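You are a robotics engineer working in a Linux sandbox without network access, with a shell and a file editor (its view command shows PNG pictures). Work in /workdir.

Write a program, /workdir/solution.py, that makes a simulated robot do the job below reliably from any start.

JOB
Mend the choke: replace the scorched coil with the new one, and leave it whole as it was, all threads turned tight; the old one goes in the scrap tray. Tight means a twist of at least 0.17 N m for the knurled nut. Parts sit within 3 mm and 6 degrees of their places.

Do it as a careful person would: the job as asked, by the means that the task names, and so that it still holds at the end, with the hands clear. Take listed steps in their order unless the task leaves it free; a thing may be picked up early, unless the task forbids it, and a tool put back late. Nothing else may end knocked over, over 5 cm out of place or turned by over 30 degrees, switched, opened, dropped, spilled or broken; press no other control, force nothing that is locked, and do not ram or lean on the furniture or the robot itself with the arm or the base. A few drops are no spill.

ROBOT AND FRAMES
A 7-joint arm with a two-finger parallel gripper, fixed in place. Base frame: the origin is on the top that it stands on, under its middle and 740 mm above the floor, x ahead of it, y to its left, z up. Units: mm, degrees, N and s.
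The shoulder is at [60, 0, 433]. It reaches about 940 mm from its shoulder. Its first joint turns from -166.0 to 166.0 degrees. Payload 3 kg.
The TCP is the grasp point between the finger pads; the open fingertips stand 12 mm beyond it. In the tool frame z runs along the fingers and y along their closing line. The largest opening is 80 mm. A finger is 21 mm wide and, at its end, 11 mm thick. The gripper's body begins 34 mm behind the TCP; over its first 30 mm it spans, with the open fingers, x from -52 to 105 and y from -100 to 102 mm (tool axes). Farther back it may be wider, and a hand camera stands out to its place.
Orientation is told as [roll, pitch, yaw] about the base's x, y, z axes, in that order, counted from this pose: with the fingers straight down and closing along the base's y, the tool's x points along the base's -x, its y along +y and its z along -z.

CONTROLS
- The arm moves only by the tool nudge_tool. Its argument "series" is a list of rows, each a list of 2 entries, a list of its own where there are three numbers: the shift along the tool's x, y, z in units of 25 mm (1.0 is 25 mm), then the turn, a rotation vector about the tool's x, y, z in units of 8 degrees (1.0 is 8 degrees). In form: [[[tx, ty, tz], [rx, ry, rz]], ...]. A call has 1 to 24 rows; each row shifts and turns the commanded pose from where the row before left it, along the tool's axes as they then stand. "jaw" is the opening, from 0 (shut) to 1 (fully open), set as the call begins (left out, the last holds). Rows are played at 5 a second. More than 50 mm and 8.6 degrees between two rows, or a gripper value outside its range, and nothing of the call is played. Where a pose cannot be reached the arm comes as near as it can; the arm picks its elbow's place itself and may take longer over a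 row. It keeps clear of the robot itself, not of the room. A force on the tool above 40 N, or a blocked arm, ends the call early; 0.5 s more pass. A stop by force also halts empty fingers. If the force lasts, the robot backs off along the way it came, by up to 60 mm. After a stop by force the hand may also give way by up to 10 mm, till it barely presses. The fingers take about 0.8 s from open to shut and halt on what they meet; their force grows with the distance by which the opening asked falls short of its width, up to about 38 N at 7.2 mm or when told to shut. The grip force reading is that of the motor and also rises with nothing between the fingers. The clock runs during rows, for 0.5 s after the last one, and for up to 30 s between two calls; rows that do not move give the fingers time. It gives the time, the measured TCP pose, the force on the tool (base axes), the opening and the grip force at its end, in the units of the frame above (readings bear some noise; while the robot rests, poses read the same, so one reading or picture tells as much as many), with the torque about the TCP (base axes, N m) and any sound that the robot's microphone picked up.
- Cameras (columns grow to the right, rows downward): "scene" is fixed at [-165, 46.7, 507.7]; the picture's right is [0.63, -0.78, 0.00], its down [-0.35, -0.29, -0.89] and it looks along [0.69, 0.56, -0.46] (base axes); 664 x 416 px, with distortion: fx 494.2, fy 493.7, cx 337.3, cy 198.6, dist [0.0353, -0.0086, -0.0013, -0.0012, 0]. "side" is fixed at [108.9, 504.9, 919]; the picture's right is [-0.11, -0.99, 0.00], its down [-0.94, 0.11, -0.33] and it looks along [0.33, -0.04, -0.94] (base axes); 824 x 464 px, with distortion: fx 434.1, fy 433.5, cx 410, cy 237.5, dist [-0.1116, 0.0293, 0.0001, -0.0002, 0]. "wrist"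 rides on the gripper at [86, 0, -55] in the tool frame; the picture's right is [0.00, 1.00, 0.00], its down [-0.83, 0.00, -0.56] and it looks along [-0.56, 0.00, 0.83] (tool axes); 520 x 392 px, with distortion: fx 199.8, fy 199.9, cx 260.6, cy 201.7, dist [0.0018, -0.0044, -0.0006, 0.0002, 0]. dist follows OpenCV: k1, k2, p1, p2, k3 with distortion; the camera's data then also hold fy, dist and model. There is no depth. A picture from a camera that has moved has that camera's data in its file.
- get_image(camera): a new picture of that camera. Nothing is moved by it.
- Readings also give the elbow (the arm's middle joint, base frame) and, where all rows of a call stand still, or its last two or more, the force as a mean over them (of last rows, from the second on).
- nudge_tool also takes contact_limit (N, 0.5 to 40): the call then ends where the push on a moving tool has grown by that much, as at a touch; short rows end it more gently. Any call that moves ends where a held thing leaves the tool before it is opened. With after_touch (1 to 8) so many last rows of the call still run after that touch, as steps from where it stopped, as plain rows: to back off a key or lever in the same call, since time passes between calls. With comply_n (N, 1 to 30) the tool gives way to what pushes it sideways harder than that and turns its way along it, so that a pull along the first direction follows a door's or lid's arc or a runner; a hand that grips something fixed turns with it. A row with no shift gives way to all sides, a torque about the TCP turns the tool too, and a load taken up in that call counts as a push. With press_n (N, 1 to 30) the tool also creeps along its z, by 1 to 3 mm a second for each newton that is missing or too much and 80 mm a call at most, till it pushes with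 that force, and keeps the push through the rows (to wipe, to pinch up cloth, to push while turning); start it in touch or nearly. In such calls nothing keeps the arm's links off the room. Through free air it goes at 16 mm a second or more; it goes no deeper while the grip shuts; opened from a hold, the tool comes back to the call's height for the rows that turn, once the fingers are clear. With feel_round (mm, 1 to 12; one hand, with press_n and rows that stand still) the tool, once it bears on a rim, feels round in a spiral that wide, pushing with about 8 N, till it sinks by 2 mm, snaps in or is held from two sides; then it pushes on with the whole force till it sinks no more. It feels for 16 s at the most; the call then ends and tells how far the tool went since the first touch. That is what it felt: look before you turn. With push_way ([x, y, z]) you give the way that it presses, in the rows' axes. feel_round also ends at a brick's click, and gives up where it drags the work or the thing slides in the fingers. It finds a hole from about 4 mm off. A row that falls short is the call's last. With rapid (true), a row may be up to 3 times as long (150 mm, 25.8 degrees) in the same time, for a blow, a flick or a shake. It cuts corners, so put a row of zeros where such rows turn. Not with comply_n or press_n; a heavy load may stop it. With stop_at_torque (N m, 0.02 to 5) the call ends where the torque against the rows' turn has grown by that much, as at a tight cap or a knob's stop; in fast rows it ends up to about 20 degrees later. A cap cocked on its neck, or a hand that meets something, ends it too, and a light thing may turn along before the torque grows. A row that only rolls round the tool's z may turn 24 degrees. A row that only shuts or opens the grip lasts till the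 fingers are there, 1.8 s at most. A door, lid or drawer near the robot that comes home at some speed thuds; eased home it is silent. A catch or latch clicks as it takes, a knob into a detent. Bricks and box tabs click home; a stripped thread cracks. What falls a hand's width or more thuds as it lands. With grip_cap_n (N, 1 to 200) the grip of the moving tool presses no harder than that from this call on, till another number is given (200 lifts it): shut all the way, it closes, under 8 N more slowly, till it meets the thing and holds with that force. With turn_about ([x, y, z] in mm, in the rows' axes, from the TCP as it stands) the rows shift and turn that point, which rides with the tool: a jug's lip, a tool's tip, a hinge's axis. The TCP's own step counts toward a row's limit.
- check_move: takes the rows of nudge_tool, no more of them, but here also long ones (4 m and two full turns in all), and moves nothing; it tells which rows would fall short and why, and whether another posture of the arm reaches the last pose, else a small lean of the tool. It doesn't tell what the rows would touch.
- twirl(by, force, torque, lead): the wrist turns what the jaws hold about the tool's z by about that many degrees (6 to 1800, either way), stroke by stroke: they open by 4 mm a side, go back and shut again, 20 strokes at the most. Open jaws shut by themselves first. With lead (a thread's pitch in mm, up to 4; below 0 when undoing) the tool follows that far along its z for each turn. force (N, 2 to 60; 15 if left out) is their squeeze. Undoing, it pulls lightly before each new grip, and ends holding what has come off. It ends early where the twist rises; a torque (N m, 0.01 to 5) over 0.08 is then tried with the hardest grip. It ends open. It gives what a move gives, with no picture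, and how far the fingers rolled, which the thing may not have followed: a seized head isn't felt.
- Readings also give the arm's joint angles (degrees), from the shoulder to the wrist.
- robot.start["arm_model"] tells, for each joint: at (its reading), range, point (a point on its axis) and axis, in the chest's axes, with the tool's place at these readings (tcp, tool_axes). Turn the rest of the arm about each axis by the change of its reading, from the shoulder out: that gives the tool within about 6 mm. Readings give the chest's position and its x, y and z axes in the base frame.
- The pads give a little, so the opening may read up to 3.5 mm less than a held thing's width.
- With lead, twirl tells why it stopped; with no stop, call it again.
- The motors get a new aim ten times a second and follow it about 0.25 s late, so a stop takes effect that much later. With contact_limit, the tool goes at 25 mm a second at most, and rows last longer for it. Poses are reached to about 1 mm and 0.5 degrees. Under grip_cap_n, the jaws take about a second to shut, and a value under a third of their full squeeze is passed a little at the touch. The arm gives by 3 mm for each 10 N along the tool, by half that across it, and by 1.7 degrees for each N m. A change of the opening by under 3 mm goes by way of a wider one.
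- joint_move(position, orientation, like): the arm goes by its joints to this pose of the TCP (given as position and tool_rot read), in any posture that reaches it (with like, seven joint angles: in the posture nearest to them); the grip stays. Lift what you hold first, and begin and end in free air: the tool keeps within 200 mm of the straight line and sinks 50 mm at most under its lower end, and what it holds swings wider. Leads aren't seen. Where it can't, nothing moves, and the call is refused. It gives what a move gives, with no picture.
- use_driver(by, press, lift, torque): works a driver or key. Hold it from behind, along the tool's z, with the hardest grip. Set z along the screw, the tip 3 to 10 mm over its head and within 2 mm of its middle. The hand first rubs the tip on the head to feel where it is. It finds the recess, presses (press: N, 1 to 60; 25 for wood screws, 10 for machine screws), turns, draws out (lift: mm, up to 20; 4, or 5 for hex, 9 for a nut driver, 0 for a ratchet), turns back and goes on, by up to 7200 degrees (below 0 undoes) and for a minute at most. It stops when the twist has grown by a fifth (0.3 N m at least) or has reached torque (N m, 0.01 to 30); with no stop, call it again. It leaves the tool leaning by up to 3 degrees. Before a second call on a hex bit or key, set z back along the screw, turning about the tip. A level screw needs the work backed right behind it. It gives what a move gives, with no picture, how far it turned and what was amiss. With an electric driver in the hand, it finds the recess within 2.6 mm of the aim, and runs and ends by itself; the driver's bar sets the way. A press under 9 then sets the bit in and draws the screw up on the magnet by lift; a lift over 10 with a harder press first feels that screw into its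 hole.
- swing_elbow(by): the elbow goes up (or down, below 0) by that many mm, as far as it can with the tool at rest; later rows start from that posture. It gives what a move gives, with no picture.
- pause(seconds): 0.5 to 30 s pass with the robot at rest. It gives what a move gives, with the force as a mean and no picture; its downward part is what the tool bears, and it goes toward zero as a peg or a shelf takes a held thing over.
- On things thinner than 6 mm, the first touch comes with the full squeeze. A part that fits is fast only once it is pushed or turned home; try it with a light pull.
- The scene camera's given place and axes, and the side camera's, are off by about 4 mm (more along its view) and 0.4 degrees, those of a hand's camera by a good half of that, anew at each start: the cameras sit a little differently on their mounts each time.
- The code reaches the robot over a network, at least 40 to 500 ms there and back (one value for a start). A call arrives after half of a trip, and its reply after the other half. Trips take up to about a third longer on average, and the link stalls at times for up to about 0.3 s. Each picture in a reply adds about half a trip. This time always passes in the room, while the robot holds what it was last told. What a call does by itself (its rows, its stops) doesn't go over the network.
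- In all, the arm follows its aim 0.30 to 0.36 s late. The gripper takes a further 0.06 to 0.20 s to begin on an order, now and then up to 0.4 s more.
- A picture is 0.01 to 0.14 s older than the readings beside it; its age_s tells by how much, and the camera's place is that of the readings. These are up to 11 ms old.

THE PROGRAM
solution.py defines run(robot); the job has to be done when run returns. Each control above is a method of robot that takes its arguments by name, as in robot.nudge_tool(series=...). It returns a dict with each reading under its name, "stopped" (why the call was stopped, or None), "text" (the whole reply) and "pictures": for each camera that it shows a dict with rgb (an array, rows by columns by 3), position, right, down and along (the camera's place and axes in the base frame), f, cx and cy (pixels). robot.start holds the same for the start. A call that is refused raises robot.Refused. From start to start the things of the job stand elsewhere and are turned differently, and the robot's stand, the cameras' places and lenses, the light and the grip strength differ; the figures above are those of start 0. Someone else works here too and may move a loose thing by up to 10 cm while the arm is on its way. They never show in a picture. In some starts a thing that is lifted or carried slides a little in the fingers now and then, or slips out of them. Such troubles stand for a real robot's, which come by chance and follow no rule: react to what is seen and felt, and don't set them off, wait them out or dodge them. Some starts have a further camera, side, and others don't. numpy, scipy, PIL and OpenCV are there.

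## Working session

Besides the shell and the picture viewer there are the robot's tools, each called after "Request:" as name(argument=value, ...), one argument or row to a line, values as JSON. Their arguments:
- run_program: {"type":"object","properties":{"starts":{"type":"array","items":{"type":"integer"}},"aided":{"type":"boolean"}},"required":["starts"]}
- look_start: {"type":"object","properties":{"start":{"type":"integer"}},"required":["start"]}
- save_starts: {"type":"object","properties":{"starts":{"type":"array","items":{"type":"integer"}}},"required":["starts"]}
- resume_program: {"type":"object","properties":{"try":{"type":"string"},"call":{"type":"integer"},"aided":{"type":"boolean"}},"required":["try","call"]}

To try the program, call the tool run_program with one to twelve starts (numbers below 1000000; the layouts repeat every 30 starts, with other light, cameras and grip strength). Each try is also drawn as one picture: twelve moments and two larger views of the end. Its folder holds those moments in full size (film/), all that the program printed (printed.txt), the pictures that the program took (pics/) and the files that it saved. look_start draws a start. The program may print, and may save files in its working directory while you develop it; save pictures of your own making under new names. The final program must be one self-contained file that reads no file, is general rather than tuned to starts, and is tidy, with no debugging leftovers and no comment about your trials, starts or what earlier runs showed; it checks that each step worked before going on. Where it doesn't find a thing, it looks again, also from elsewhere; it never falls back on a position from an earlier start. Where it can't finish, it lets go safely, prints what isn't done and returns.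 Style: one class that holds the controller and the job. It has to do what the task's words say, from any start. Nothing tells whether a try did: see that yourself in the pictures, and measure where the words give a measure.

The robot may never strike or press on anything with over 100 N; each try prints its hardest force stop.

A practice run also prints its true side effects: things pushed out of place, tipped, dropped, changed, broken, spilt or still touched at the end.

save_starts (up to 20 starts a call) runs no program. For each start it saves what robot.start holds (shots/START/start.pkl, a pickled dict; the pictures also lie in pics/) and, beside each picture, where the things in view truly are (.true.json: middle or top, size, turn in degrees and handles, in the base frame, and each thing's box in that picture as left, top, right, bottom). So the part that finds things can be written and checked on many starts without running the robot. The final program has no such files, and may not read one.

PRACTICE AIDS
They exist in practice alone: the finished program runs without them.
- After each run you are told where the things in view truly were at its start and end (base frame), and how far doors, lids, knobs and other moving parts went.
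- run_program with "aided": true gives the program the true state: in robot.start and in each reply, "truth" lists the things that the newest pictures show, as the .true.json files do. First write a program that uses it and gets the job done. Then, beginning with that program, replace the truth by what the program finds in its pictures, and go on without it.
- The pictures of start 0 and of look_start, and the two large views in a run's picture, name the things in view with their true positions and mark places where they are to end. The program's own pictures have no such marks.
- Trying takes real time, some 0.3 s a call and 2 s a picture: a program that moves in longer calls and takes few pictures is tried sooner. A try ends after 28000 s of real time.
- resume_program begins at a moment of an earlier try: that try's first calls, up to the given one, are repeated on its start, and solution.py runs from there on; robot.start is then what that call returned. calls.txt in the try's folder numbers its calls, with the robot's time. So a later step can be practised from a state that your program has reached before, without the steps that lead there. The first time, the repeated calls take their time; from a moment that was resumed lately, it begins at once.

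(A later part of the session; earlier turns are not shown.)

```bash
cd /workdir && cat dev/p4_job.py
```

```text
# ----------------------------------------------------------------------------------------- arm

SHOULDER = np.array([60.0, 0.0, 433.0])
UPPER_ARM, FOREARM = 327, 393
WRIST_REACH = (225, 710)      # from the shoulder
ROLL_RANGE = (-98, 202)       # the wrist's range of yaw, counted from the hand's bearing
NUT_REACH = (310, 780)        # radii at which the hand can turn a nut with the fingers down
LEAN_RANGE = np.array([[-30, -32, 0], [30, 45, 0]])     # about the tool's axes, near the bench
CLAMP_MIDDLE = 96             # the height at which the whole choke is gripped
OVER_CHOKE = 145              # a height of the TCP that clears the choke
OVER_ALL = 330                # and one that clears everything on the bench
CLUTTER = 105                 # the height allowed for what is seen to stand up, but is not known
TALL = 280                    # and the most that it may have
THREAD = 6.0                  # turns, of 1 mm each, from a stud's first thread to the nut's seat
TIGHT = 0.27
GRASP_PRICES = {"usual": 0, "square": 40, "rough": 200}
MOUNT_SLACK = (2, 2, 3, 0.2, 0.2, 0.2)
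STUD_FEET = np.array([[x, 0, 0] for x in STUDS])
ATTEMPTS = [(0, 0, 0), (0, 0, 0), (0, 0, 0.5), (0, 0, -0.5),    # along, across, twist
            (1, 0, 0), (-1, 0, 0), (0, 1, 0), (0, -1, 0)]

Setback = InterruptedError    # an attempt went wrong; look again and retry


def bearing(point):
    point = np.asarray(point)
    return np.degrees(np.arctan2(point[..., 1], point[..., 0] - SHOULDER[0]))


def radius(point):
    point = np.asarray(point)
    return np.hypot(point[..., 0] - SHOULDER[0], point[..., 1])


def around(distance, direction, height):
    return at_height(SHOULDER + ray(direction) * distance, height)


def overreach(hand, shift=0):
    """How far the wrist is out of its reach, or bent too far back, with the hand in a pose, or in
    each of many, or after each of many shifts."""
    point, fingers = hand[..., :3, 3] + shift, hand[..., :3, 2]
    back = SHOULDER - point + 207 * fingers
    along, across = -(back * fingers).sum(-1), np.linalg.norm(np.cross(back, fingers), axis=-1) - 88
    wrist = np.hypot(along, across)
    span = wrist.clip(*WRIST_REACH)
    corner = np.arccos((FOREARM ** 2 + span ** 2 - UPPER_ARM ** 2) / (2 * FOREARM * span))
    lean = np.arccos(np.clip(-fingers[..., 2], -1, 1))
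    bend = np.degrees(corner - np.arctan2(across, along) + 0.3 * lean)
    return np.abs(wrist - span) + 3 * np.maximum(bend - 18, 0)


def reachable(hand):
    """The same pose, but leaning in or out as far as the arm needs to get there."""
    leans = np.arange(-45, 45.1, 0.5)
    hands = np.tile(hand, (len(leans), 1, 1))
    hands[:, :3, :3] = turn(np.outer(leans, ray(bearing(spot(hand)) + 90))) @ hand[:3, :3]
    return hands[np.argmin(np.abs(leans) + 60 * overreach(hands))]


def hand_at(point, yaw):
    return frame(point, turn(UP * yaw) @ FINGERS_DOWN)


def leaning(point, yaw, pitch):
    return nudged(hand_at(point, yaw), [0, 0, 0, 0, pitch, 0])


def unwound(point, yaw):
    """A yaw as the wrist counts it at a point, without a jump anywhere in its range."""
    middle = bearing(point) + np.mean(ROLL_RANGE)
    return middle + wrap(yaw - middle)


def roll_left(point, yaw):
    """How far the wrist is from the nearer end of its range; below 0 it is beyond it."""
    return np.ptp(ROLL_RANGE) / 2 - np.abs(wrap(yaw - bearing(point) - np.mean(ROLL_RANGE)))


def yaw_of(hand):
    axes = hand[:3, :3] @ FINGERS_DOWN
    yaw = np.degrees(np.arctan2(axes[1, 0] - axes[0, 1], axes[0, 0] + axes[1, 1]))
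    return float(unwound(spot(hand), yaw))


def lean_of(hand):
    """The turn about its own axes that has taken the hand from pointing straight down."""
    return turn_between(turn(UP * yaw_of(hand)) @ FINGERS_DOWN, hand[:3, :3])


def route(start, goal, step):
    """Poses of the hand along a straight line, close enough together to be rows."""
    first, last = (np.r_[spot(hand), yaw_of(hand), lean_of(hand)] for hand in (start, goal))
    change = last - first
    count = max(np.linalg.norm(change[:3]) / step, np.linalg.norm(change[3:]) / 8, 1)
    poses = [start]
    for between in np.linspace(first, last, int(np.ceil(count)) + 1)[1:]:
        pose = reachable(hand_at(between[:3], between[3]) @ frame(UP * 0, turn(between[4:])))
        leg = step_between(poses[-1], pose)
        shares = np.linspace(0, 1, int(np.linalg.norm(leg[3:]) / 8.4) + 2)[1:]
        poses += [nudged(poses[-1], leg * share) for share in shares]
    return poses[1:]


@cache
def underside(opening, spacing=5):
    """Points on the lower faces of the fingers and of the gripper's body, on its sides and round
    the wrist, in the tool frame."""
    gap = opening / 2
    faces = [(-10, 10, gap, gap + 11, 12), (-10, 10, gap, gap + 19, -2),
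             (-12, 12, gap, gap + 26, -11), (-13, 13, gap + 15, gap + 56, -22),
             (-28, 28, 0, 104, -33), (-40, 40, 0, 90, -42), (-52, 70, 0, 35, -45),
             (68, 98, 0, 22, -49)]
    faces += [(side * x, side * x, 0, 90, z) for side in (-1, 1)
              for x, z in ((45, -52), (50, -61), (54, -70), (54, -95))]
    wrist = ray(np.arange(0, 360, 30))[:, None] * 52 - np.outer(np.arange(120, 281, 20), UP)
    points = [(x, side * y, z) for x0, x1, y0, y1, z in faces for side in (-1, 1)
              for x in np.linspace(x0, x1, int(np.ceil((x1 - x0) / spacing)) + 1)
              for y in np.linspace(y0, y1, int(np.ceil((y1 - y0) / spacing)) + 1)]
    return np.vstack([points, *wrist])


def failures(part, pose):
    """A price for each time that about this pose has been of no use with the part."""
    return sum(60 for other in part.tried
               if np.abs(other - pose)[:3, :3].max() < 0.5 and apart(spot(other), spot(pose)) < 40)


def righting(in_hand):
    """The lean that brings a held part as near to upright as the bench allows, and the tilt
    that is left."""
    wanted = turn_between(FINGERS_DOWN, in_hand[:3, :3].T)
    lean = wanted.clip(*LEAN_RANGE)
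    return lean, float(np.linalg.norm(wanted - lean))


def standing(part, in_hand, foot, yaw):
    """The hand's pose that stands a held part on a point."""
    hand = hand_at(UP * 0, yaw) @ frame(UP * 0, turn(righting(in_hand)[0]))
    lowest = apply(hand @ in_hand, part.points)[:, 2].min()
    return frame(foot - at_height(apply(hand @ in_hand, part.waist), lowest), hand[:3, :3])


def grasps(part):
    """All the ways to have a loose part between the pads with the hand about upright.  Their kind
    is "usual" (as on the choke), "square" (pads flat on its sides) or "rough" (just anyhow), and
    leeway is how much higher the hand may stay."""
    shifts = [0] if part.round else np.linspace(-1, 1, 9) * (part.length / 2 - 12)
    pitches = range(-180, 180, 15) if part.round else range(-45, 46, 15)
    vectors = [[0, pitch, 0] for pitch in pitches] + [[-90, 0, 0], [90, 0, 0]]
    ways = [("square", pose, pivoted(pose, part.waist, vector) @ frame(part.waist, FINGERS_DOWN))
            for pose in alike(part, part.pose) for vector in vectors]
    ways += [("usual", pose, pose @ part.grip) for pose in alike(part, part.pose)]
    waist = apply(part.pose, part.waist)
    ways += [("rough", part.pose, reachable(leaning(waist, heading(part.pose) + yaw, pitch)))
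             for yaw in range(0, 360, 15 if part.round else 180) for pitch in range(-30, 46, 15)]
    for kind, pose, hand in ways:
        lean = lean_of(hand)
        if (hand[2, 2] > 0 or np.abs(lean - lean.clip(*LEAN_RANGE)).max() > 2
                or roll_left(spot(hand), yaw_of(hand)) < 0.5 * np.linalg.norm(lean)):
            continue
        width = float(np.ptp(apply(pose, part.points) @ hand[:3, 1]))
        price = GRASP_PRICES[kind] + 0.3 * np.linalg.norm(lean)
        if kind == "usual" and not part.round:
            price += 30 * swapped(pose, part.pose)
        if kind == "rough":
            price += 2 * (width - part.width)
        leeway = 3.5 if kind == "usual" else 12 * abs(hand[2, 2]) + 10 * abs(hand[2, 0]) - 1.5
        for shift in [0] if kind == "usual" else shifts:
            yield Record(kind=kind, pose=pose, hand=frame(pose[:3, 0] * shift) @ hand, width=width,
                         price=price + 0.5 * abs(shift), leeway=leeway)


def tops(part):
    """Points on top of a loose part where a fingertip may press, the middle one first."""
    own = apply(part.pose, part.points)
    if part.round:
        top = own[own[:, 2] > own[:, 2].max() - 2]
        return top.mean(0) + 0.75 * np.vstack([UP * 0, top[::1 + len(top) // 8] - top.mean(0)])
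    slices = [own[np.abs(part.points[:, 0] - share * part.length) < 6]
              for share in (0, -0.2, 0.2, -0.4, 0.4)]
    return [points[points[:, 2] > points[:, 2].max() - 2].mean(0) for points in slices]


class ChokeRepair:
    """The controller and the job."""

    def __init__(self, robot):
        self.robot, self.reading = robot, robot.start
        self.aim, self.doubt, self.cramps = self.tool(), 0.1, 0
        self.mount = inverse(self.tool()) @ view_of(robot.start["pictures"]["wrist"]).camera
        self.views, self.trail = [], []
        self.choke = self.bench = self.free = None
        self.held = self.in_hand = None
        self.held_width, self.held_as_usual = 0.0, False
        self.nuts = [nut_on(x) for x in STUDS]
        self.bars = bars()
        self.rings = [ring_on(x) for x in LEGS]
        self.coils = [coil_on(x, "coil") for x in LEGS]
        self.new_coil, self.tray = coil_on(0, "new coil"), scrap_tray()
        self.new_coil.place = self.tray.place = "lost"
        self.parts = [*self.nuts, *self.bars, *self.rings, *self.coils, self.new_coil, self.tray]

    # ---------------------------------------------------------------------------------- moving

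    def tool(self):
        axes = Rotation.from_euler("xyz", self.reading["tool_rot"], degrees=True).as_matrix()
        return frame(self.reading["position"], axes @ FINGERS_DOWN)

    def yaw(self):
        return yaw_of(self.aim)

    def fell_short(self):
        return "out of reach" in self.reading["text"]

    def play(self, poses, **options):
        """Take the commanded pose through these poses; False if the arm stopped before the end."""
        for first in range(0, len(poses), 24):
            batch = poses[first:first + 24]
            steps = np.array([step_between(a, b) for a, b in zip([self.aim, *batch], batch)])
            rows = (steps.reshape(-1, 2, 3) / [[25], [8]]).round(5).tolist()
            self.reading = self.robot.nudge_tool(series=rows, **options)
            stopped = self.reading["stopped"] or self.fell_short()
            if stopped or "press_n" in options:
                self.aim, self.doubt = self.tool(), 4.0
            else:
                self.aim = batch[-1]
                self.doubt += 0.3 * (np.linalg.norm(steps[:, :3], axis=1).sum() / 300) ** 2
            self.check_hold()
            if stopped:
                return False
            if np.linalg.norm(spot(self.tool()) - spot(self.aim)) > 18:
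                self.doubt = 4.0
                return False
        return True

    def check_hold(self):
        part = self.held
        if part and self.reading["opening"] < self.held_width - 6:
            part.pose, part.place, self.held = self.tool() @ self.in_hand, "lost", None
            raise Setback(f"the {part.name} slipped out of the fingers")

    def reckon(self):
        """Rows are relative, so the commanded pose is reckoned; draw it to the measured one."""
        gain = self.doubt / (self.doubt + 1)
        self.aim = nudged(self.aim, gain * step_between(self.aim, self.tool()))
        self.doubt *= 1 - gain

    def sweep(self, poses, **options):
        """Go through poses in free air."""
        if not self.play(poses, **options):
            raise Setback("the arm was stopped on its way")
        self.reckon()

    def move(self, goal, step, **options):
        return self.play(route(self.aim, goal, step), **options)

    def glide(self, goal, step=45, **options):
        self.sweep(route(self.aim, goal, step), **options)

    def home_in(self, goal):
        """Close what gap is left between the measured pose and a goal."""
        for _ in range(2):
            if np.linalg.norm(spot(self.tool()) - spot(goal)) > 1.2:
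                self.doubt += 3
                self.reckon()
                self.move(goal, 2, contact_limit=5)

    def rise(self, height):
        if self.aim[2, 3] < height - 1:
            self.glide(lifted_to(self.aim, height), step=30 if self.held else 45)

    def roll(self, by, lead=0.0, **options):
        """Turn about the fingers (anticlockwise from above), once they have opened or shut;
        lead is a rise at the end."""
        count = max(1, int(np.ceil(abs(by) / 23.9)))
        poses = [nudged(self.aim, [0, 0, 0, 0, 0, -by * (i + 1) / count]) for i in range(count)]
        if "jaw" in options:
            poses.insert(0, self.aim)
        if lead:
            poses.append(raised(poses[-1], lead))
        return self.play(poses, **options)

    def set_jaw(self, opening):
        self.play([self.aim] * 2, jaw=min(opening / 80, 1))

    def lower(self, goal, careful, force=3.0, fine=2.0):
        """Go down to a pose, the last stretch slowly; True if something was touched."""
        brink = raised(goal, careful)
        poses = route(self.aim, brink, 5) if self.aim[2, 3] > brink[2, 3] + 1 else [self.aim]
        return not self.play(poses + route(poses[-1], goal, fine), contact_limit=force)

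    def by_joints(self, point, roll):
        """Go by the joints into a posture with the elbow upright; False if there is no way."""
        towards = float(bearing(point))
        try:
            self.reading = self.robot.joint_move(
                position=point.tolist(), orientation=[0, 0, float(wrap(towards + roll))],
                like=[towards, -15, 0, 145, 0, 50, -roll])
        except self.robot.Refused:
            return False
        self.aim, self.doubt = self.tool(), 1.0
        return True

    def swing(self, point):
        """Go to a point high over the bench; if the stand's mast is in the way, pass inside it."""
        towards = bearing(spot(self.aim))
        detours = [around(200, towards + side, 700) for side in (35, 70, 0, -35, -70)]
        if not self.by_joints(point, -90):
            if not any(self.by_joints(via, -90) and self.by_joints(point, -90) for via in detours):
                raise Setback("the arm finds no way to the bench")

    def raise_elbow(self):
        """Rows let the elbow drift to one side, where it can bring the arm against the robot."""
        for _ in range(2):
            with suppress(self.robot.Refused):
                self.robot.swing_elbow(by=400)
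        self.play([self.aim])

    def untwist(self, cramped=False):
        """Take up the plain posture again if it is cramped, or if a joint has turned over.  Where
        the hand cannot rise straight up for that, the whole arm rises about its shoulder."""
< truncated lines 325-1003 >
...LL_RANGE)
        yaw = self.seat_yaws(nut)[0] - stroke
        self.reach_for_seated(nut, yaw)
        for _ in range(14):
            self.roll(stroke, lead=min(stroke / 360, THREAD - nut.off), jaw=0)
            nut.off = min(nut.off + stroke / 360, THREAD)
            if abs(self.reading["opening"] - nut.width) > 3:
                raise Setback("the fingers lost the nut")
            if nut.off == THREAD and not self.nut_is_fast():
                self.take(nut, self.tool(), self.tool() @ inverse(nut.grip))
                self.glide(raised(self.aim, 20), step=5)
                return
            self.roll(yaw - self.yaw(), jaw=(nut.width + 12) / 80)
        raise RuntimeError("a nut does not come off")

    def drag(self, part):
        """Move a part out from where the fingers cannot get round it."""
        plan = self.plan_drag(part)
        part.place = "lost"
        self.travel(lifted_to(plan.hand, max(plan.hand[2, 3] + 60, OVER_CHOKE)), jaw=0)
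        self.lower(raised(plan.hand, 0 if plan.gap else -8), 14, force=4)
        if abs(self.aim[2, 3] - plan.hand[2, 3]) < 5:
            push = dict(press_n=10, push_way=(-self.aim[2, :3]).round(4).tolist())
            if plan.gap:
                push = dict(contact_limit=15)
            self.play([self.aim] * 5, **push)
            stroke = plan.shift * (1 + plan.gap / np.linalg.norm(plan.shift))
            self.move(frame(stroke) @ self.aim, 5, **push)
            part.pose = frame(plan.shift) @ part.pose
        self.glide(raised(self.aim, 20), step=5)
        raise Setback(f"the fingers cannot get round the {part.name}")

    def look_closely(self, part, grasp):
        """Correct a grasp of a part on the bench by a picture from just above it."""
        if not self.see(part, [self.look()], spot(grasp.pose), 130):
            part.place = "lost"
            raise Setback(f"the {part.name} is not where it was")
        pose = nearest_alike(part, part.pose, grasp.pose)
        if part.round:
            pose = frame(spot(pose), grasp.pose[:3, :3])
        change = pose @ inverse(grasp.pose)
        if apart(spot(pose), spot(grasp.pose)) > 12 or abs(heading(change)) > 8:
            raise Setback(f"the {part.name} had moved")
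        grasp.hand, grasp.pose = change @ grasp.hand, pose

    def pick_up(self, part):
        grasp = self.plan_grasp(part)
        if grasp is None:
            self.drag(part)
        part.tried.append(grasp.hand)
        self.travel(raised(grasp.hand, 85), jaw=min((grasp.width + 14) / 80, 1))
        if part.place == "bench":
            self.look_closely(part, grasp)
        part.place = "lost"
        least = part.height if grasp.kind == "rough" else grasp.width
        self.close_on(part, grasp.hand, least, grasp.width)
        self.take(part, grasp.hand, grasp.pose)
        if not part.round and swapped(grasp.pose, part.pose):
            part.facing += 180
        self.held_as_usual = grasp.kind == "usual"
        if not self.move(raised(self.aim, 25), 5, contact_limit=15):
            self.release("lost")
            raise Setback(f"the {part.name} is caught")
        if self.held_as_usual:
            part.tried.pop()

    def take_up(self, part):
        """Get a part into the fingers, wherever it is."""
        if part.place == "lost":
            self.hunt(part)
        if part.place == "seat":
            remove = self.unscrew if part.threaded else self.lift_off
            remove(part)
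        elif part.place != "hand":
            self.pick_up(part)

    def set_down(self, foot, yaw):
        """Lower the held part until it stands; True if that is at the expected height.  One that is
        held anyhow may hang askew, so it is pressed flat."""
        goal = standing(self.held, self.in_hand, foot, yaw)
        if self.aim[2, 3] > goal[2, 3] + 50:
            self.glide(raised(goal, 42), step=20)
        touched = self.lower(raised(goal, -8), 17)
        if touched and not self.held_as_usual and self.foot_height() > foot[2] + 5:
            self.move(goal, 2, contact_limit=8)
        return touched and abs(self.foot_height() - foot[2]) < (8.5 if self.held_as_usual else 25)

    def set_aside(self):
        """Stand the held part on the bench.  After a makeshift grip that is a setback, since the
        part has to be looked at and taken anew."""
        part = self.held
        if not self.find_parking(part, self.in_hand, self.aim):
            raise RuntimeError(f"there is no room on the bench for the {part.name}")
        foot, yaw = spot(part.park), heading(part.park)
        try:
            self.carry(standing(part, self.in_hand, foot, yaw))
            if not self.set_down(foot, yaw):
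                self.held_as_usual = False
                raise Setback(f"the bench is not clear for the {part.name}")
        except Setback:
            if self.held:
                part.tried.append(part.park)
            raise
        if not self.held_as_usual:
            self.release("lost")
            raise Setback(f"the {part.name} needs a new grip")
        self.release("bench")
        part.pose = upright(at_height(spot(part.pose), 0), heading(part.pose))

    def is_down(self):
        """Whether the held part is on its seat.  One that seems a little high may only have slid
        in the fingers, which a picture tells."""
        part, seat = self.held, self.seat_of(self.held)
        high = self.foot_height() - seat[2, 3]
        if not 3 < high < 10:
            return abs(high) <= 3
        views, slack = [self.look()], (1, 1, 0.7, 0, 0, 0.3)
        down, up = (fit(views, placed(part.solids), pose, slack, self.scene(), spans=(4, 2.5))
                    for pose in (seat, lifted_to(seat, part.entry)))
        return down.score > max(up.score, 0.3)

    def feel_for_post(self):
        """Let the held part feel round for its post.  Feeling that finds no end may have dragged
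        the choke aside; that is False for a nut, which cannot be turned off its middle."""
        self.play([self.aim] * 2, press_n=8, feel_round=4)
        return bool(self.reading["stopped"]) or not self.held.threaded

    def insert(self):
        """Put the held part over its posts and down on its seat."""
        part = self.held
        part.off = THREAD * part.threaded
        foot = spot(self.seat_of(part))
        yaw = min(self.seat_yaws(part), key=lambda yaw: abs(yaw - self.yaw()))
        self.carry(standing(part, self.in_hand, foot, yaw))
        for along, across, twist in ATTEMPTS[:3 if part.round else None]:
            shift = ray(yaw) * along + ray(yaw + 90) * across
            goal = standing(part, self.in_hand, foot + shift, yaw + twist)
            entry = raised(goal, part.entry - foot[2])
            self.glide(raised(entry, 10), step=10)
            self.home_in(raised(entry, 10))
            touched = self.lower(raised(entry, -4), 10, force=2, fine=1)
            if not touched or part.round or self.foot_height() < part.entry - 2.5:
                touched = self.lower(raised(goal, -8), 15, force=6)
            if touched and part.round and self.foot_height() > foot[2] + 3:
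                touched = self.feel_for_post()
            if touched and self.is_down():
                return
            self.glide(lifted_to(self.aim, entry[2, 3] + 10), step=5)
            if not touched:
                break
        self.set_aside()
        self.study_choke()
        raise Setback(f"the {part.name} does not go over its posts")

    def turn_nut(self, nut, turns):
        """Run the gripped nut down by so many turns, with a new grip where the roll ends."""
        goal = nut.off - turns
        while nut.off > goal + 0.01:
            low, high = bearing(spot(self.aim)) + np.array(ROLL_RANGE)
            by = min((nut.off - goal) * 360, high - low)
            if self.yaw() - low < by - 1:
                self.roll(30 * ((high - self.yaw() + 1) // 30), jaw=(nut.width + 12) / 80)
                by = min(by, self.yaw() - low + 1)
            before = self.yaw()
            self.roll(-by, lead=-by / 360, jaw=0)
            if abs(self.reading["opening"] - nut.width) > 3 or before - self.yaw() < 1:
                raise Setback("the fingers lost the nut")
            nut.off -= (before - self.yaw()) / 360
            if self.reading["stopped"]:
                raise Setback("the nut does not run freely")

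    def creep(self, nut, twist):
        """Turn the gripped nut on in small steps until it has twice resisted with this twist, or
        until the pads only slip on it."""
        felt = [0.0]
        while sum(np.array(felt) > twist) < 2 and sum(np.array(felt) > 0.21) < 14:
            if len(felt) > 150:
                raise RuntimeError("a nut does not get tight")
            if self.yaw() - bearing(spot(self.aim)) < ROLL_RANGE[0] + 8:
                self.roll(270, lead=-0.5, jaw=(nut.width + 12) / 80)
                self.set_jaw(0)
            step = 7 if felt[-1] < 0.1 else 3
            self.roll(-step)
            nut.off = max(nut.off - step / 360, 0)
            felt.append(self.reading["torque"][2])

    # ------------------------------------------------------------------------------------- job

    def persist(self, step, *arguments):
        """Each step starts from whatever state it finds, so after a setback it is simply redone."""
        for _ in range(20):
            try:
                return step(*arguments)
            except Setback as setback:
                reason = setback
                self.back_off()
        raise RuntimeError(reason)

    def back_off(self):
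        """Open the empty fingers and lift them clear.  If the arm is cramped it takes up a better
        posture; with a part in the hand it first tries to do so without lifting it high."""
        cramped = self.fell_short()
        with suppress(Setback):
            if not self.held:
                self.set_jaw(max(self.reading["opening"] + 14, 40))
            self.rise(OVER_CHOKE + 20)
        self.cramps = self.cramps + 1 if cramped or self.fell_short() else 0
        with suppress(Setback):
            if self.cramps:
                self.raise_elbow()
            self.untwist(self.cramps > (2 if self.held else 0))

    def fetch(self, part):
        """Get a part into the fingers in the usual way, with a new grip if need be."""
        self.take_up(part)
        if not self.held_as_usual:
            self.set_aside()

    def take_off(self, part):
        self.take_up(part)
        self.set_aside()

    def scrap(self, coil):
        self.fetch(coil)
        for _ in range(3):
            middle = spot(self.tray.pose)
            shift = np.clip(radius(middle).clip(300, 750) - radius(middle), -18, 18)
            foot = around(radius(middle) + shift, bearing(middle), 4)
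            hand = self.plan_scrapping(coil, foot)
            self.carry(hand, floor=70)
            if not self.see(self.tray, [self.look()], middle, 130):
                self.set_aside()
                self.see(self.tray, self.look_over(middle, OVER_ALL), middle, 300)
                raise Setback("the tray had moved")
            if apart(spot(self.tray.pose), middle) < 6:
                if not self.set_down(foot, yaw_of(hand)):
                    coil.tried.append(hand)
                    raise Setback("the coil did not reach the tray's floor")
                self.release("tray")
                self.rise(110)
                if self.weigh_up(coil, [self.look()], coil.pose, (4, 4, 3, 0, 0, 0)).score < 0.3:
                    coil.place = "lost"
                    raise Setback("the coil does not stand in the tray")
                coil.park = None
                return
        raise Setback("the tray does not stay in its place")

    def put_on(self, part):
        if part.place == "lost":
            self.hunt(part)
        if part.place == "seat" and not part.threaded:
            return
        self.fetch(part)
        self.insert()
        if part.threaded:
            part.place, self.held = "seat", None
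            self.turn_nut(part, THREAD - 0.3)
            if not self.nut_is_fast():
                self.take(part, self.tool(), self.tool() @ inverse(part.grip))
                raise Setback("the nut has not caught its thread")
            self.set_jaw(part.width + 14)
        else:
            self.release("seat")
            self.rise(160)
            if not self.on_seat(part, [self.look()]):
                part.place = "lost"
                raise Setback(f"the {part.name} is not on its seat")
        part.park = None

    def tighten(self, nut, twist):
        self.reach_for_seated(nut, self.seat_yaws(nut)[0])
        self.creep(nut, twist)
        self.set_jaw(nut.width + 14)

    def steps(self):
        """The job, step by step; each is named before it is done."""
        yield "finding the choke, the new coil and the tray"
        self.persist(self.survey)
        leg = self.scorched_leg(self.persist(self.study_choke))
        self.bench, self.free = map_bench(self.views, self.scene(), spot(self.choke))
        old_coil, ring = self.coils[leg], self.rings[leg]
        old_coil.name, self.new_coil.seat = "scorched coil", old_coil.seat
        yield "bringing both nuts within reach"
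        self.persist(self.bring_in_reach)
        self.plan_layout(ring)
        for part in (*self.nuts, *self.bars, ring):
            yield f"taking off the {part.name}"
            self.persist(self.take_off, part)
        yield "putting the scorched coil in the tray"
        self.persist(self.scrap, old_coil)
        self.persist(self.study_choke)
        for part in (self.new_coil, ring, *reversed(self.bars), *self.nuts):
            yield f"putting on the {part.name}"
            self.persist(self.put_on, part)
        yield "tightening the nuts"
        first, second = self.nuts
        for nut, twist in ((second, 0.12), (first, TIGHT), (second, TIGHT), (first, TIGHT - 0.04)):
            self.persist(self.tighten, nut, twist)
        yield "sliding the choke back to its place"
        self.persist(self.slide_back)

    def let_go(self):
        """Put down what is held, on the spot if it will go nowhere else, and lift the hand."""
        for _ in range(3):
            with suppress(Setback, RuntimeError):
                if self.held:
                    self.set_aside()
            self.back_off()
        if self.held:
            self.lower(lifted_to(self.aim, 12), 30)
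            self.release("lost")
        self.rise(260)

    def run(self):
        doing = None
        try:
            for doing in self.steps():
                pass
            print("The choke is mended and the scorched coil is in the tray.")
        except Exception as trouble:
            print(f"Not done: {doing}, and all that follows it: {trouble}.")
        try:
            self.persist(self.let_go)
        except Exception as trouble:
            print(f"The hand could not be put safely away: {trouble}.")


def run(robot):
    ChokeRepair(robot).run()
```

```bash
cd /workdir && sed -n 322,680p dev/p4_job.py
```

```text
    def untwist(self, cramped=False):
        """Take up the plain posture again if it is cramped, or if a joint has turned over.  Where
        the hand cannot rise straight up for that, the whole arm rises about its shoulder."""
        angles = self.reading["joint angles"]
        if cramped or (angles[1] < -10 and abs(angles[2]) > 80) or abs(angles[4]) > 100:
            if not self.move(lifted_to(self.aim, max(self.aim[2, 3], OVER_ALL)), 45):
                self.raise_elbow()
                axis = ray(bearing(spot(self.aim)) - 90)
                self.sweep([pivoted(np.eye(4), SHOULDER, axis * by) @ self.aim
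                            for by in np.linspace(2.5, 25, 10)], contact_limit=5)
            self.swing(around(410, bearing(spot(self.aim)), 390))

    def least_height(self, goal):
        """OVER_ALL if the way to a pose passes closer to something tall than its ends lie."""
        if self.free is None:
            return 0
        way = look_up(room(~self.free), np.linspace(spot(self.aim), spot(goal), 30))
        return OVER_ALL * (way.min() < min(way[0], way[-1], 100) - 25)

    def travel(self, goal, **options):
        """Take the empty hand up, across and down to a pose in free air."""
        self.untwist()
        turning = yaw_of(goal) - self.yaw()
        if apart(spot(self.aim), spot(goal)) > 15 or abs(turning) > 10:
            height = max(OVER_CHOKE, goal[2, 3], self.least_height(goal))
            self.rise(height)
            if abs(turning) > 45:
                low, high = bearing(spot(self.aim)) + np.array(ROLL_RANGE)
                self.roll(np.clip(yaw_of(goal), low, high) - self.yaw())
            self.glide(lifted_to(goal, height), **options)
            if height - goal[2, 3] < 1:
                return
        self.glide(goal, step=30, **options)

    def carry(self, goal, floor=30):
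        """Take the held part to just above a pose of the hand, as low as the things on the way
        allow, so that it cannot fall far."""
        relief = np.maximum(spread(self.relief(), 15), floor)
        points = np.vstack([underside(self.held_width, 10), apply(self.in_hand, self.held.points)])
        way = [self.aim, *route(self.aim, goal, 30)]
        need = np.array([hand[2, 3] + overlap(relief, apply(hand, points)) + 12 for hand in way])
        need = np.maximum(maximum_filter1d(need, 3), self.least_height(goal))
        need[0] = max(need[0], self.aim[2, 3])
        heights = np.minimum(np.maximum.accumulate(need), np.maximum.accumulate(need[::-1])[::-1])
        poses = [self.aim]
        for hand, height in zip(way, heights):
            poses += route(poses[-1], lifted_to(hand, height), 40)
        self.sweep(poses[1:])

    def nearest_yaw(self, point, yaws):
        yaws = [float(unwound(point, yaw)) for yaw in yaws if roll_left(point, yaw) >= 0]
        return min(yaws, key=lambda yaw: abs(yaw - self.yaw()))

    # ---------------------------------------------------------------------------------- seeing

    def look(self):
        view = view_of(self.robot.get_image(camera="wrist")["pictures"]["wrist"])
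        view.tool = self.tool()
        view.camera = view.tool @ self.mount
        mask_hand(view, view.tool, self.reading["opening"])
        return view

    def look_round(self, point, facing):
        """Pictures from one point, with the hand turned to each side that the wrist allows."""
        yaws = sorted(unwound(point, yaw) for yaw in facing + np.arange(0, 360, 90)
                      if roll_left(point, yaw) >= 0)
        views = []
        for yaw in yaws[::1 if self.yaw() < np.mean(yaws) else -1]:
            self.travel(hand_at(point, yaw), jaw=1)
            views.append(self.look())
        return views

    def reseat_camera(self, step, views):
        self.mount = nudged(self.mount, step)
        for view in views:
            view.camera = view.tool @ self.mount

    def assembly(self, *without):
        """The core and the parts that are on it, in the choke's frame."""
        seated = [part for part in self.parts
                  if part.place == "seat" and not any(part is other for other in without)]
        return placed(CORE) + [(frame(part.seat + UP * part.off), solid)
                               for part in seated for solid in part.solids]

    def seat_of(self, part):
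        return self.choke @ frame(part.seat + UP * part.off)

    def off_seat(self, part, pose):
        return np.linalg.norm(spot(pose) - spot(self.seat_of(part)))

    def loose(self, without=None):
        """The parts that lie about at known places, in the base frame."""
        return [(part.pose, solid) for part in self.parts for solid in part.solids
                if part.place in ("bench", "tray", "astray") and part is not without]

    def scene(self, without=None):
        """Everything whose place is known, in the base frame."""
        choke = [(self.choke @ pose, solid) for pose, solid in self.assembly(without)]
        return choke + self.loose(without)

    def relief(self, without=None, rim=CLUTTER):
        """The known things, and the unknown ones rising steeply from the height of their rims."""
        unknown = np.clip(2 * room(self.free), rim, TALL) * ~self.free
        return np.maximum(relief_of(self.scene(without)), unknown)

    def search_choke(self, views, centre, reach, mount_slack=(0,) * 6):
        """The best fit of the choke within reach of a point, or None if there is no good one."""
        body = self.assembly()
        poses = candidates(views, body, [(np.eye(4), range(0, 180, 3))], centre, reach,
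                           3, 2 + reach // 100)
        if self.choke is not None:
            facing = heading(self.choke)
            poses = [self.choke] + [upright(spot(pose), facing + wrap(heading(pose) - facing, 180))
                                    for pose in poses]
        fits = [fit(views, body, pose, (5, 5, 0, 0, 0, 3), (), mount_slack) for pose in poses]
        best = max(fits, key=lambda found: found.score + 0.03 * (found is fits[0]))
        return best if best.score > 0.38 and best.count > 250 else None

    def check_choke(self, view):
        """A setback, and a new study, if the picture does not show the choke where it was."""
        found = self.search_choke([view], spot(self.choke), 125)
        if found:
            feet = apply(inverse(self.choke) @ found.pose, STUD_FEET)
            if np.abs(feet - STUD_FEET).max() <= 2.5:
                return
        self.study_choke()
        raise Setback("the choke was not where it had been")

    def weigh_up(self, part, views, pose, slack):
        """Fit a part; its score is nil unless enough of it shows, in the right colour, and clear
        of the bench and of the other things."""
        others = [(place, solid) for place, solid in self.scene(part) if not solid.hollow]
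        found = fit(views, placed(part.solids), pose, slack, others)
        inner = apply(found.pose, part.face - 4 * UP)
        sunk = apply(found.pose, part.points)[:, 2].min() < -4.5 or (
            part is not self.tray and hidden(inner, inner + 0.01 * UP, others).mean() > 0.3)
        face = apply(found.pose, part.face)
        if sunk or found.count < 40 or not part.tint(*colour_at(views, face)):
            found.score = 0.0
        return found

    def see(self, part, views, centre, reach):
        """Find a part that stands on the bench within reach of a point."""
        tray = part is self.tray
        yaws = [0] if part.round else range(0, 90 if tray else 180, 3)
        poses = candidates(views, placed(part.solids), [(np.eye(4), yaws)], centre, reach,
                           3 if tray else 2, 6, part.tint)
        if part.place == "bench":
            poses.append(part.pose)
        slack = (6, 6, 0, 0, 0, 0 if part.round else 4)
        taken = relief_of(self.scene(part)) > 6
        fits = [self.weigh_up(part, views, pose, slack) for pose in poses
                if tray or not look_up(taken, spot(pose))]
        fits = [found for found in fits if found.score > (0.3 if tray else 0.42)]
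        if not fits:
            return False
        best = max(fits, key=lambda found: (
            found.score - 0.0007 * min(apart(spot(found.pose), centre), 150)))
        part.pose = best.pose if part.pose is None else nearest_alike(part, best.pose, part.pose)
        part.place = "bench"
        return True

    def was_there(self, part, found):
        """Whether a weak fit off the clear bench suits the first pictures too, as a label would."""
        if merit(found) > 0.5 or look_up(self.bench, spot(found.pose)):
            return False
        before = fit(self.views, placed(part.solids), found.pose, (2, 2, 2, 3, 3, 0), self.scene())
        return before.score > 0.5 * found.score

    def locate(self, part, views, centre, reach, *guesses):
        """The best fits, at different places, of a part that may have come to rest in any way.
        Close by it may lie on anything; what has rolled far is down on the bench.  Glints can
        mislead as to how a round part lies, so those get a second search."""
        relief = relief_of(self.scene(part))
        support = np.minimum(spread(relief, part.length / 2) + 3, 115 if reach < 200 else 5)
        limits = np.dstack([relief - part.width / 2, support])
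        slack = (4, 4, 4, 10, 10, 0) if part.round else (4, 4, 4, 10, 3, 3)
        beyond = room(self.bench | self.free)

        def search(centre, reach):
            poses = candidates(views, placed(part.solids), attitudes(part), centre, reach, 2.5, 25,
                               part.tint, limits)
            poses += [pose for pose in (self.seat_of(part), *guesses)
                      if apart(spot(pose), centre) < reach + 15]
            fits = [self.weigh_up(part, views, pose, slack) for pose in poses]
            best = []
            for found in sorted(fits, key=merit, reverse=True):
                point = spot(found.pose)
                if (merit(found) > 0.2 and look_up(beyond, point) < 15
                        and all(apart(point, spot(other.pose)) > 25 for other in best)
                        and not self.was_there(part, found)):
                    best.append(found)
            return best[:3]

        fits = search(centre, reach)
        if part.round:
            fits = [max([found, *search(spot(found.pose), 20)], key=merit) for found in fits]
        return sorted(fits, key=lambda found: (
            -merit(found) - 0.15 * look_up(self.free, spot(found.pose))))

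    def settle(self, part, pose):
        """Note where a part has been found."""
        pose = min(alike(part, pose), key=lambda pose: tilt(pose) + swapped(pose, part.pose))
        lowest = apply(pose, part.points)[:, 2].min()
        part.pose, part.place = raised(pose, -lowest if lowest < 2 else 1), "astray"
        if tilt(pose) < 6 and lowest < 2 and pose[2, 3] < 3:
            part.pose, part.place = upright(at_height(spot(pose), 0), heading(pose)), "bench"
        elif tilt(pose) < (8 if part.round else 3) and self.off_seat(part, part.pose) < 3.5:
            part.place = "seat"

    def on_seat(self, part, views):
        slack = (2, 2, 2, 0, 0, 0) if part.round else (2, 2, 2, 0, 2, 1)
        found = self.weigh_up(part, views, self.seat_of(part), slack)
        return found.score > 0.35 and self.off_seat(part, found.pose) < 3

    def look_over(self, point, height):
        """Pictures all round from as nearly above a point as the hand can turn freely."""
        clear = self.bench & (radius(GRID) > 330) & (radius(GRID) < 800 - height / 4)
        spots = GRID[clear & ((room(~self.free) > 100) | (height >= OVER_ALL))]
        nearest = spots[np.linalg.norm(spots - at_height(point, 0), axis=1).argmin()]
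        return self.look_round(at_height(nearest, height), bearing(nearest) + 5)

    def hunt(self, part):
        """Look for a lost part from above where it last was, then from further up and off.  If
        it shows clearly nowhere, a doubtful sighting is followed up, but three times at most."""
        last = apply(part.pose, part.waist)
        stations = [(last, 165, 140), (last, OVER_ALL, 330), (last, 200, 180)]
        stations += [(around(520, np.clip(bearing(last) + side, -100, 95), 0), OVER_ALL, 350)
                     for side in (0, 40, -40)]
        doubtful = []
        for centre, height, reach in stations:
            views = self.look_over(centre, height)
            for found in self.locate(part, views, centre, reach):
                point = apply(found.pose, part.waist)
                if height > 165 or apart(point, centre) > 70:
                    if merit(found) < (0.25 if height > 165 else 0.3):
                        continue
                    views = self.look_over(point, 165)
                    closer = self.locate(part, views, point, 30, found.pose)
                    found = max(closer, key=merit, default=None)
                if found and merit(found) > 0.38:
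                    self.settle(part, found.pose)
                    return self.recheck_near(part, views)
                if found and merit(found) > 0.3:
                    doubtful.append(found)
        part.doubts += 1
        if not doubtful or part.doubts > 3:
            raise RuntimeError(f"the {part.name} is nowhere to be seen")
        self.settle(part, min(doubtful, key=lambda found: apart(spot(found.pose), last)).pose)

    def recheck_near(self, part, views):
        """A part that fell or was dragged may have knocked its neighbours aside."""
        for other in self.parts:
            near = 60 + (part.length + other.length) / 2
            if (other.place == "bench" and other is not part
                    and apart(spot(other.pose), spot(part.pose)) < near):
                self.see(other, views, spot(other.pose), 50)

    def first_bearing(self):
        """Toward the reddest spot in the first pictures, which is likely to be the tray."""
        redness = np.zeros(GRID.shape[:2], np.float32)
        for picture in self.robot.start["pictures"].values():
            view = view_of(picture)
            where = project(view, GRID + UP * 15)
            r, g, _ = sample(view.image, where, border=cv2.BORDER_CONSTANT).T
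            redness += (r > 1.6 * g + 10).T
        redness = cv2.GaussianBlur(redness, (0, 0), 30 / CELL) * (radius(GRID) < 850)
        return float(bearing(GRID.reshape(-1, 3)[redness.argmax()])) if redness.any() else 0.0

    def survey(self):
        """Look all round from above until the choke, the new coil and the tray are found."""
        self.rise(390)
        first = self.first_bearing()
        for towards in np.clip(first + np.array([0, 50, -50, 100, -100]), -100, 95):
            self.swing(around(410, towards, 390))
            views = self.look_round(spot(self.aim), self.yaw())
            self.views += views
            centre = around(500, towards, 0)
            found = self.choke is None and self.search_choke(views, centre, 400, MOUNT_SLACK)
            if found:
                self.choke = found.pose
                self.reseat_camera(found.mount, self.views)
            if self.choke is not None:
                wanted = [part for part in (self.tray, self.new_coil) if part.place == "lost"]
                if all([self.see(part, views, centre, 450) for part in wanted]):
                    return
        raise RuntimeError("the choke, the new coil and the tray were not all found")

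    def study_choke(self):
        """Look at the choke from above and then from several sides: this places it, and the camera
        on the hand.  Parts that were put back may sit a little off, so they are left out."""
        for side in (0, 180, 90):
            point = at_height(spot(self.choke), OVER_ALL)
            yaw = self.nearest_yaw(point, self.yaw() + side + np.array([0, 70]))
            self.travel(hand_at(point, yaw))
            overview = self.look()
            found = self.search_choke([overview], spot(self.choke), 200)
            if found:
                break
        else:
            raise Setback("the choke is not where it was")
        self.choke = found.pose
        views = self.look_round(at_height(spot(self.choke), 175), heading(self.choke))
        put_back = [part for part in self.parts if part.pose is not None and part.place == "seat"]
        covers = [(self.seat_of(part), solid) for part in put_back for solid in part.solids]
        found = fit(views, self.assembly(*put_back), self.choke, (5, 5, 0, 0, 0, 3), covers,
                    MOUNT_SLACK, spans=(14, 8, 4, 2.5))
        if found.score < 0.42:
            raise Setback("the choke does not look the same from all sides")
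        self.choke = found.pose
        if self.bench is None:
            self.views += [overview, *views]
        self.reseat_camera(found.mount, self.views)
        return views

    def scorched_leg(self, views):
        """The index of the coil whose winding is darkest, as seen from the choke's long sides."""
        sideways = [view for view in views
                    if abs(wrap(heading(view.tool) - heading(self.choke), 180)) > 45]
        winding = ray(np.arange(0, 360, 15))[:, None] * 22 + np.outer([6, 12, 18, 24], UP)

        def brightness(coil, view):
            points = apply(self.choke, winding.reshape(-1, 3) + coil.seat)
            return colour_at([view], points[~hidden(points, spot(view.camera), self.scene())])[0]

        return int(np.argmin([max(brightness(coil, view) for view in sideways)
                              for coil in self.coils]))

    # -------------------------------------------------------------------------------- planning

    def seat_yaws(self, part):
        """Bars are held lengthwise, and the same way round each time; rings and coils askew,
        which keeps the camera off the studs."""
        point = spot(self.seat_of(part))
        if part.threaded:
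            return [float(bearing(point) + ROLL_RANGE[1])]
        for sides in ([part.facing], (35, 145, 215, 325) if part.round else (0, 180)):
            yaws = [heading(self.choke) + side for side in sides if side is not None]
            yaws = [float(unwound(point, yaw)) for yaw in yaws if roll_left(point, yaw) >= 0]
            if yaws:
                return yaws

    def booked(self, part, rim=CLUTTER):
        """The relief, with the other parts' places and the room that the fingers need there."""
        relief = self.relief(part, rim)
        for other in self.parts:
            pose = other.pose if other.place == "bench" else other.park
            if other is not part and other is not self.tray and pose is not None:
                area = stamp(patch(pose, other.length, other.width))
                area |= stamp(patch(pose, 22, other.width + 30))
                relief = np.maximum(relief, area * np.float32(other.height))
        return relief

    def parking_costs(self, part, in_hand, feet, yaw, reliefs):
        """What speaks against standing a part at these points.  There should be room for the
        next grip too: the usual one or, till the part is upright, one that leans either way."""
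        hand = standing(part, in_hand, UP * 0, yaw)
        hands = [(np.inf, hand)]
        if righting(in_hand)[1] > 20:
```

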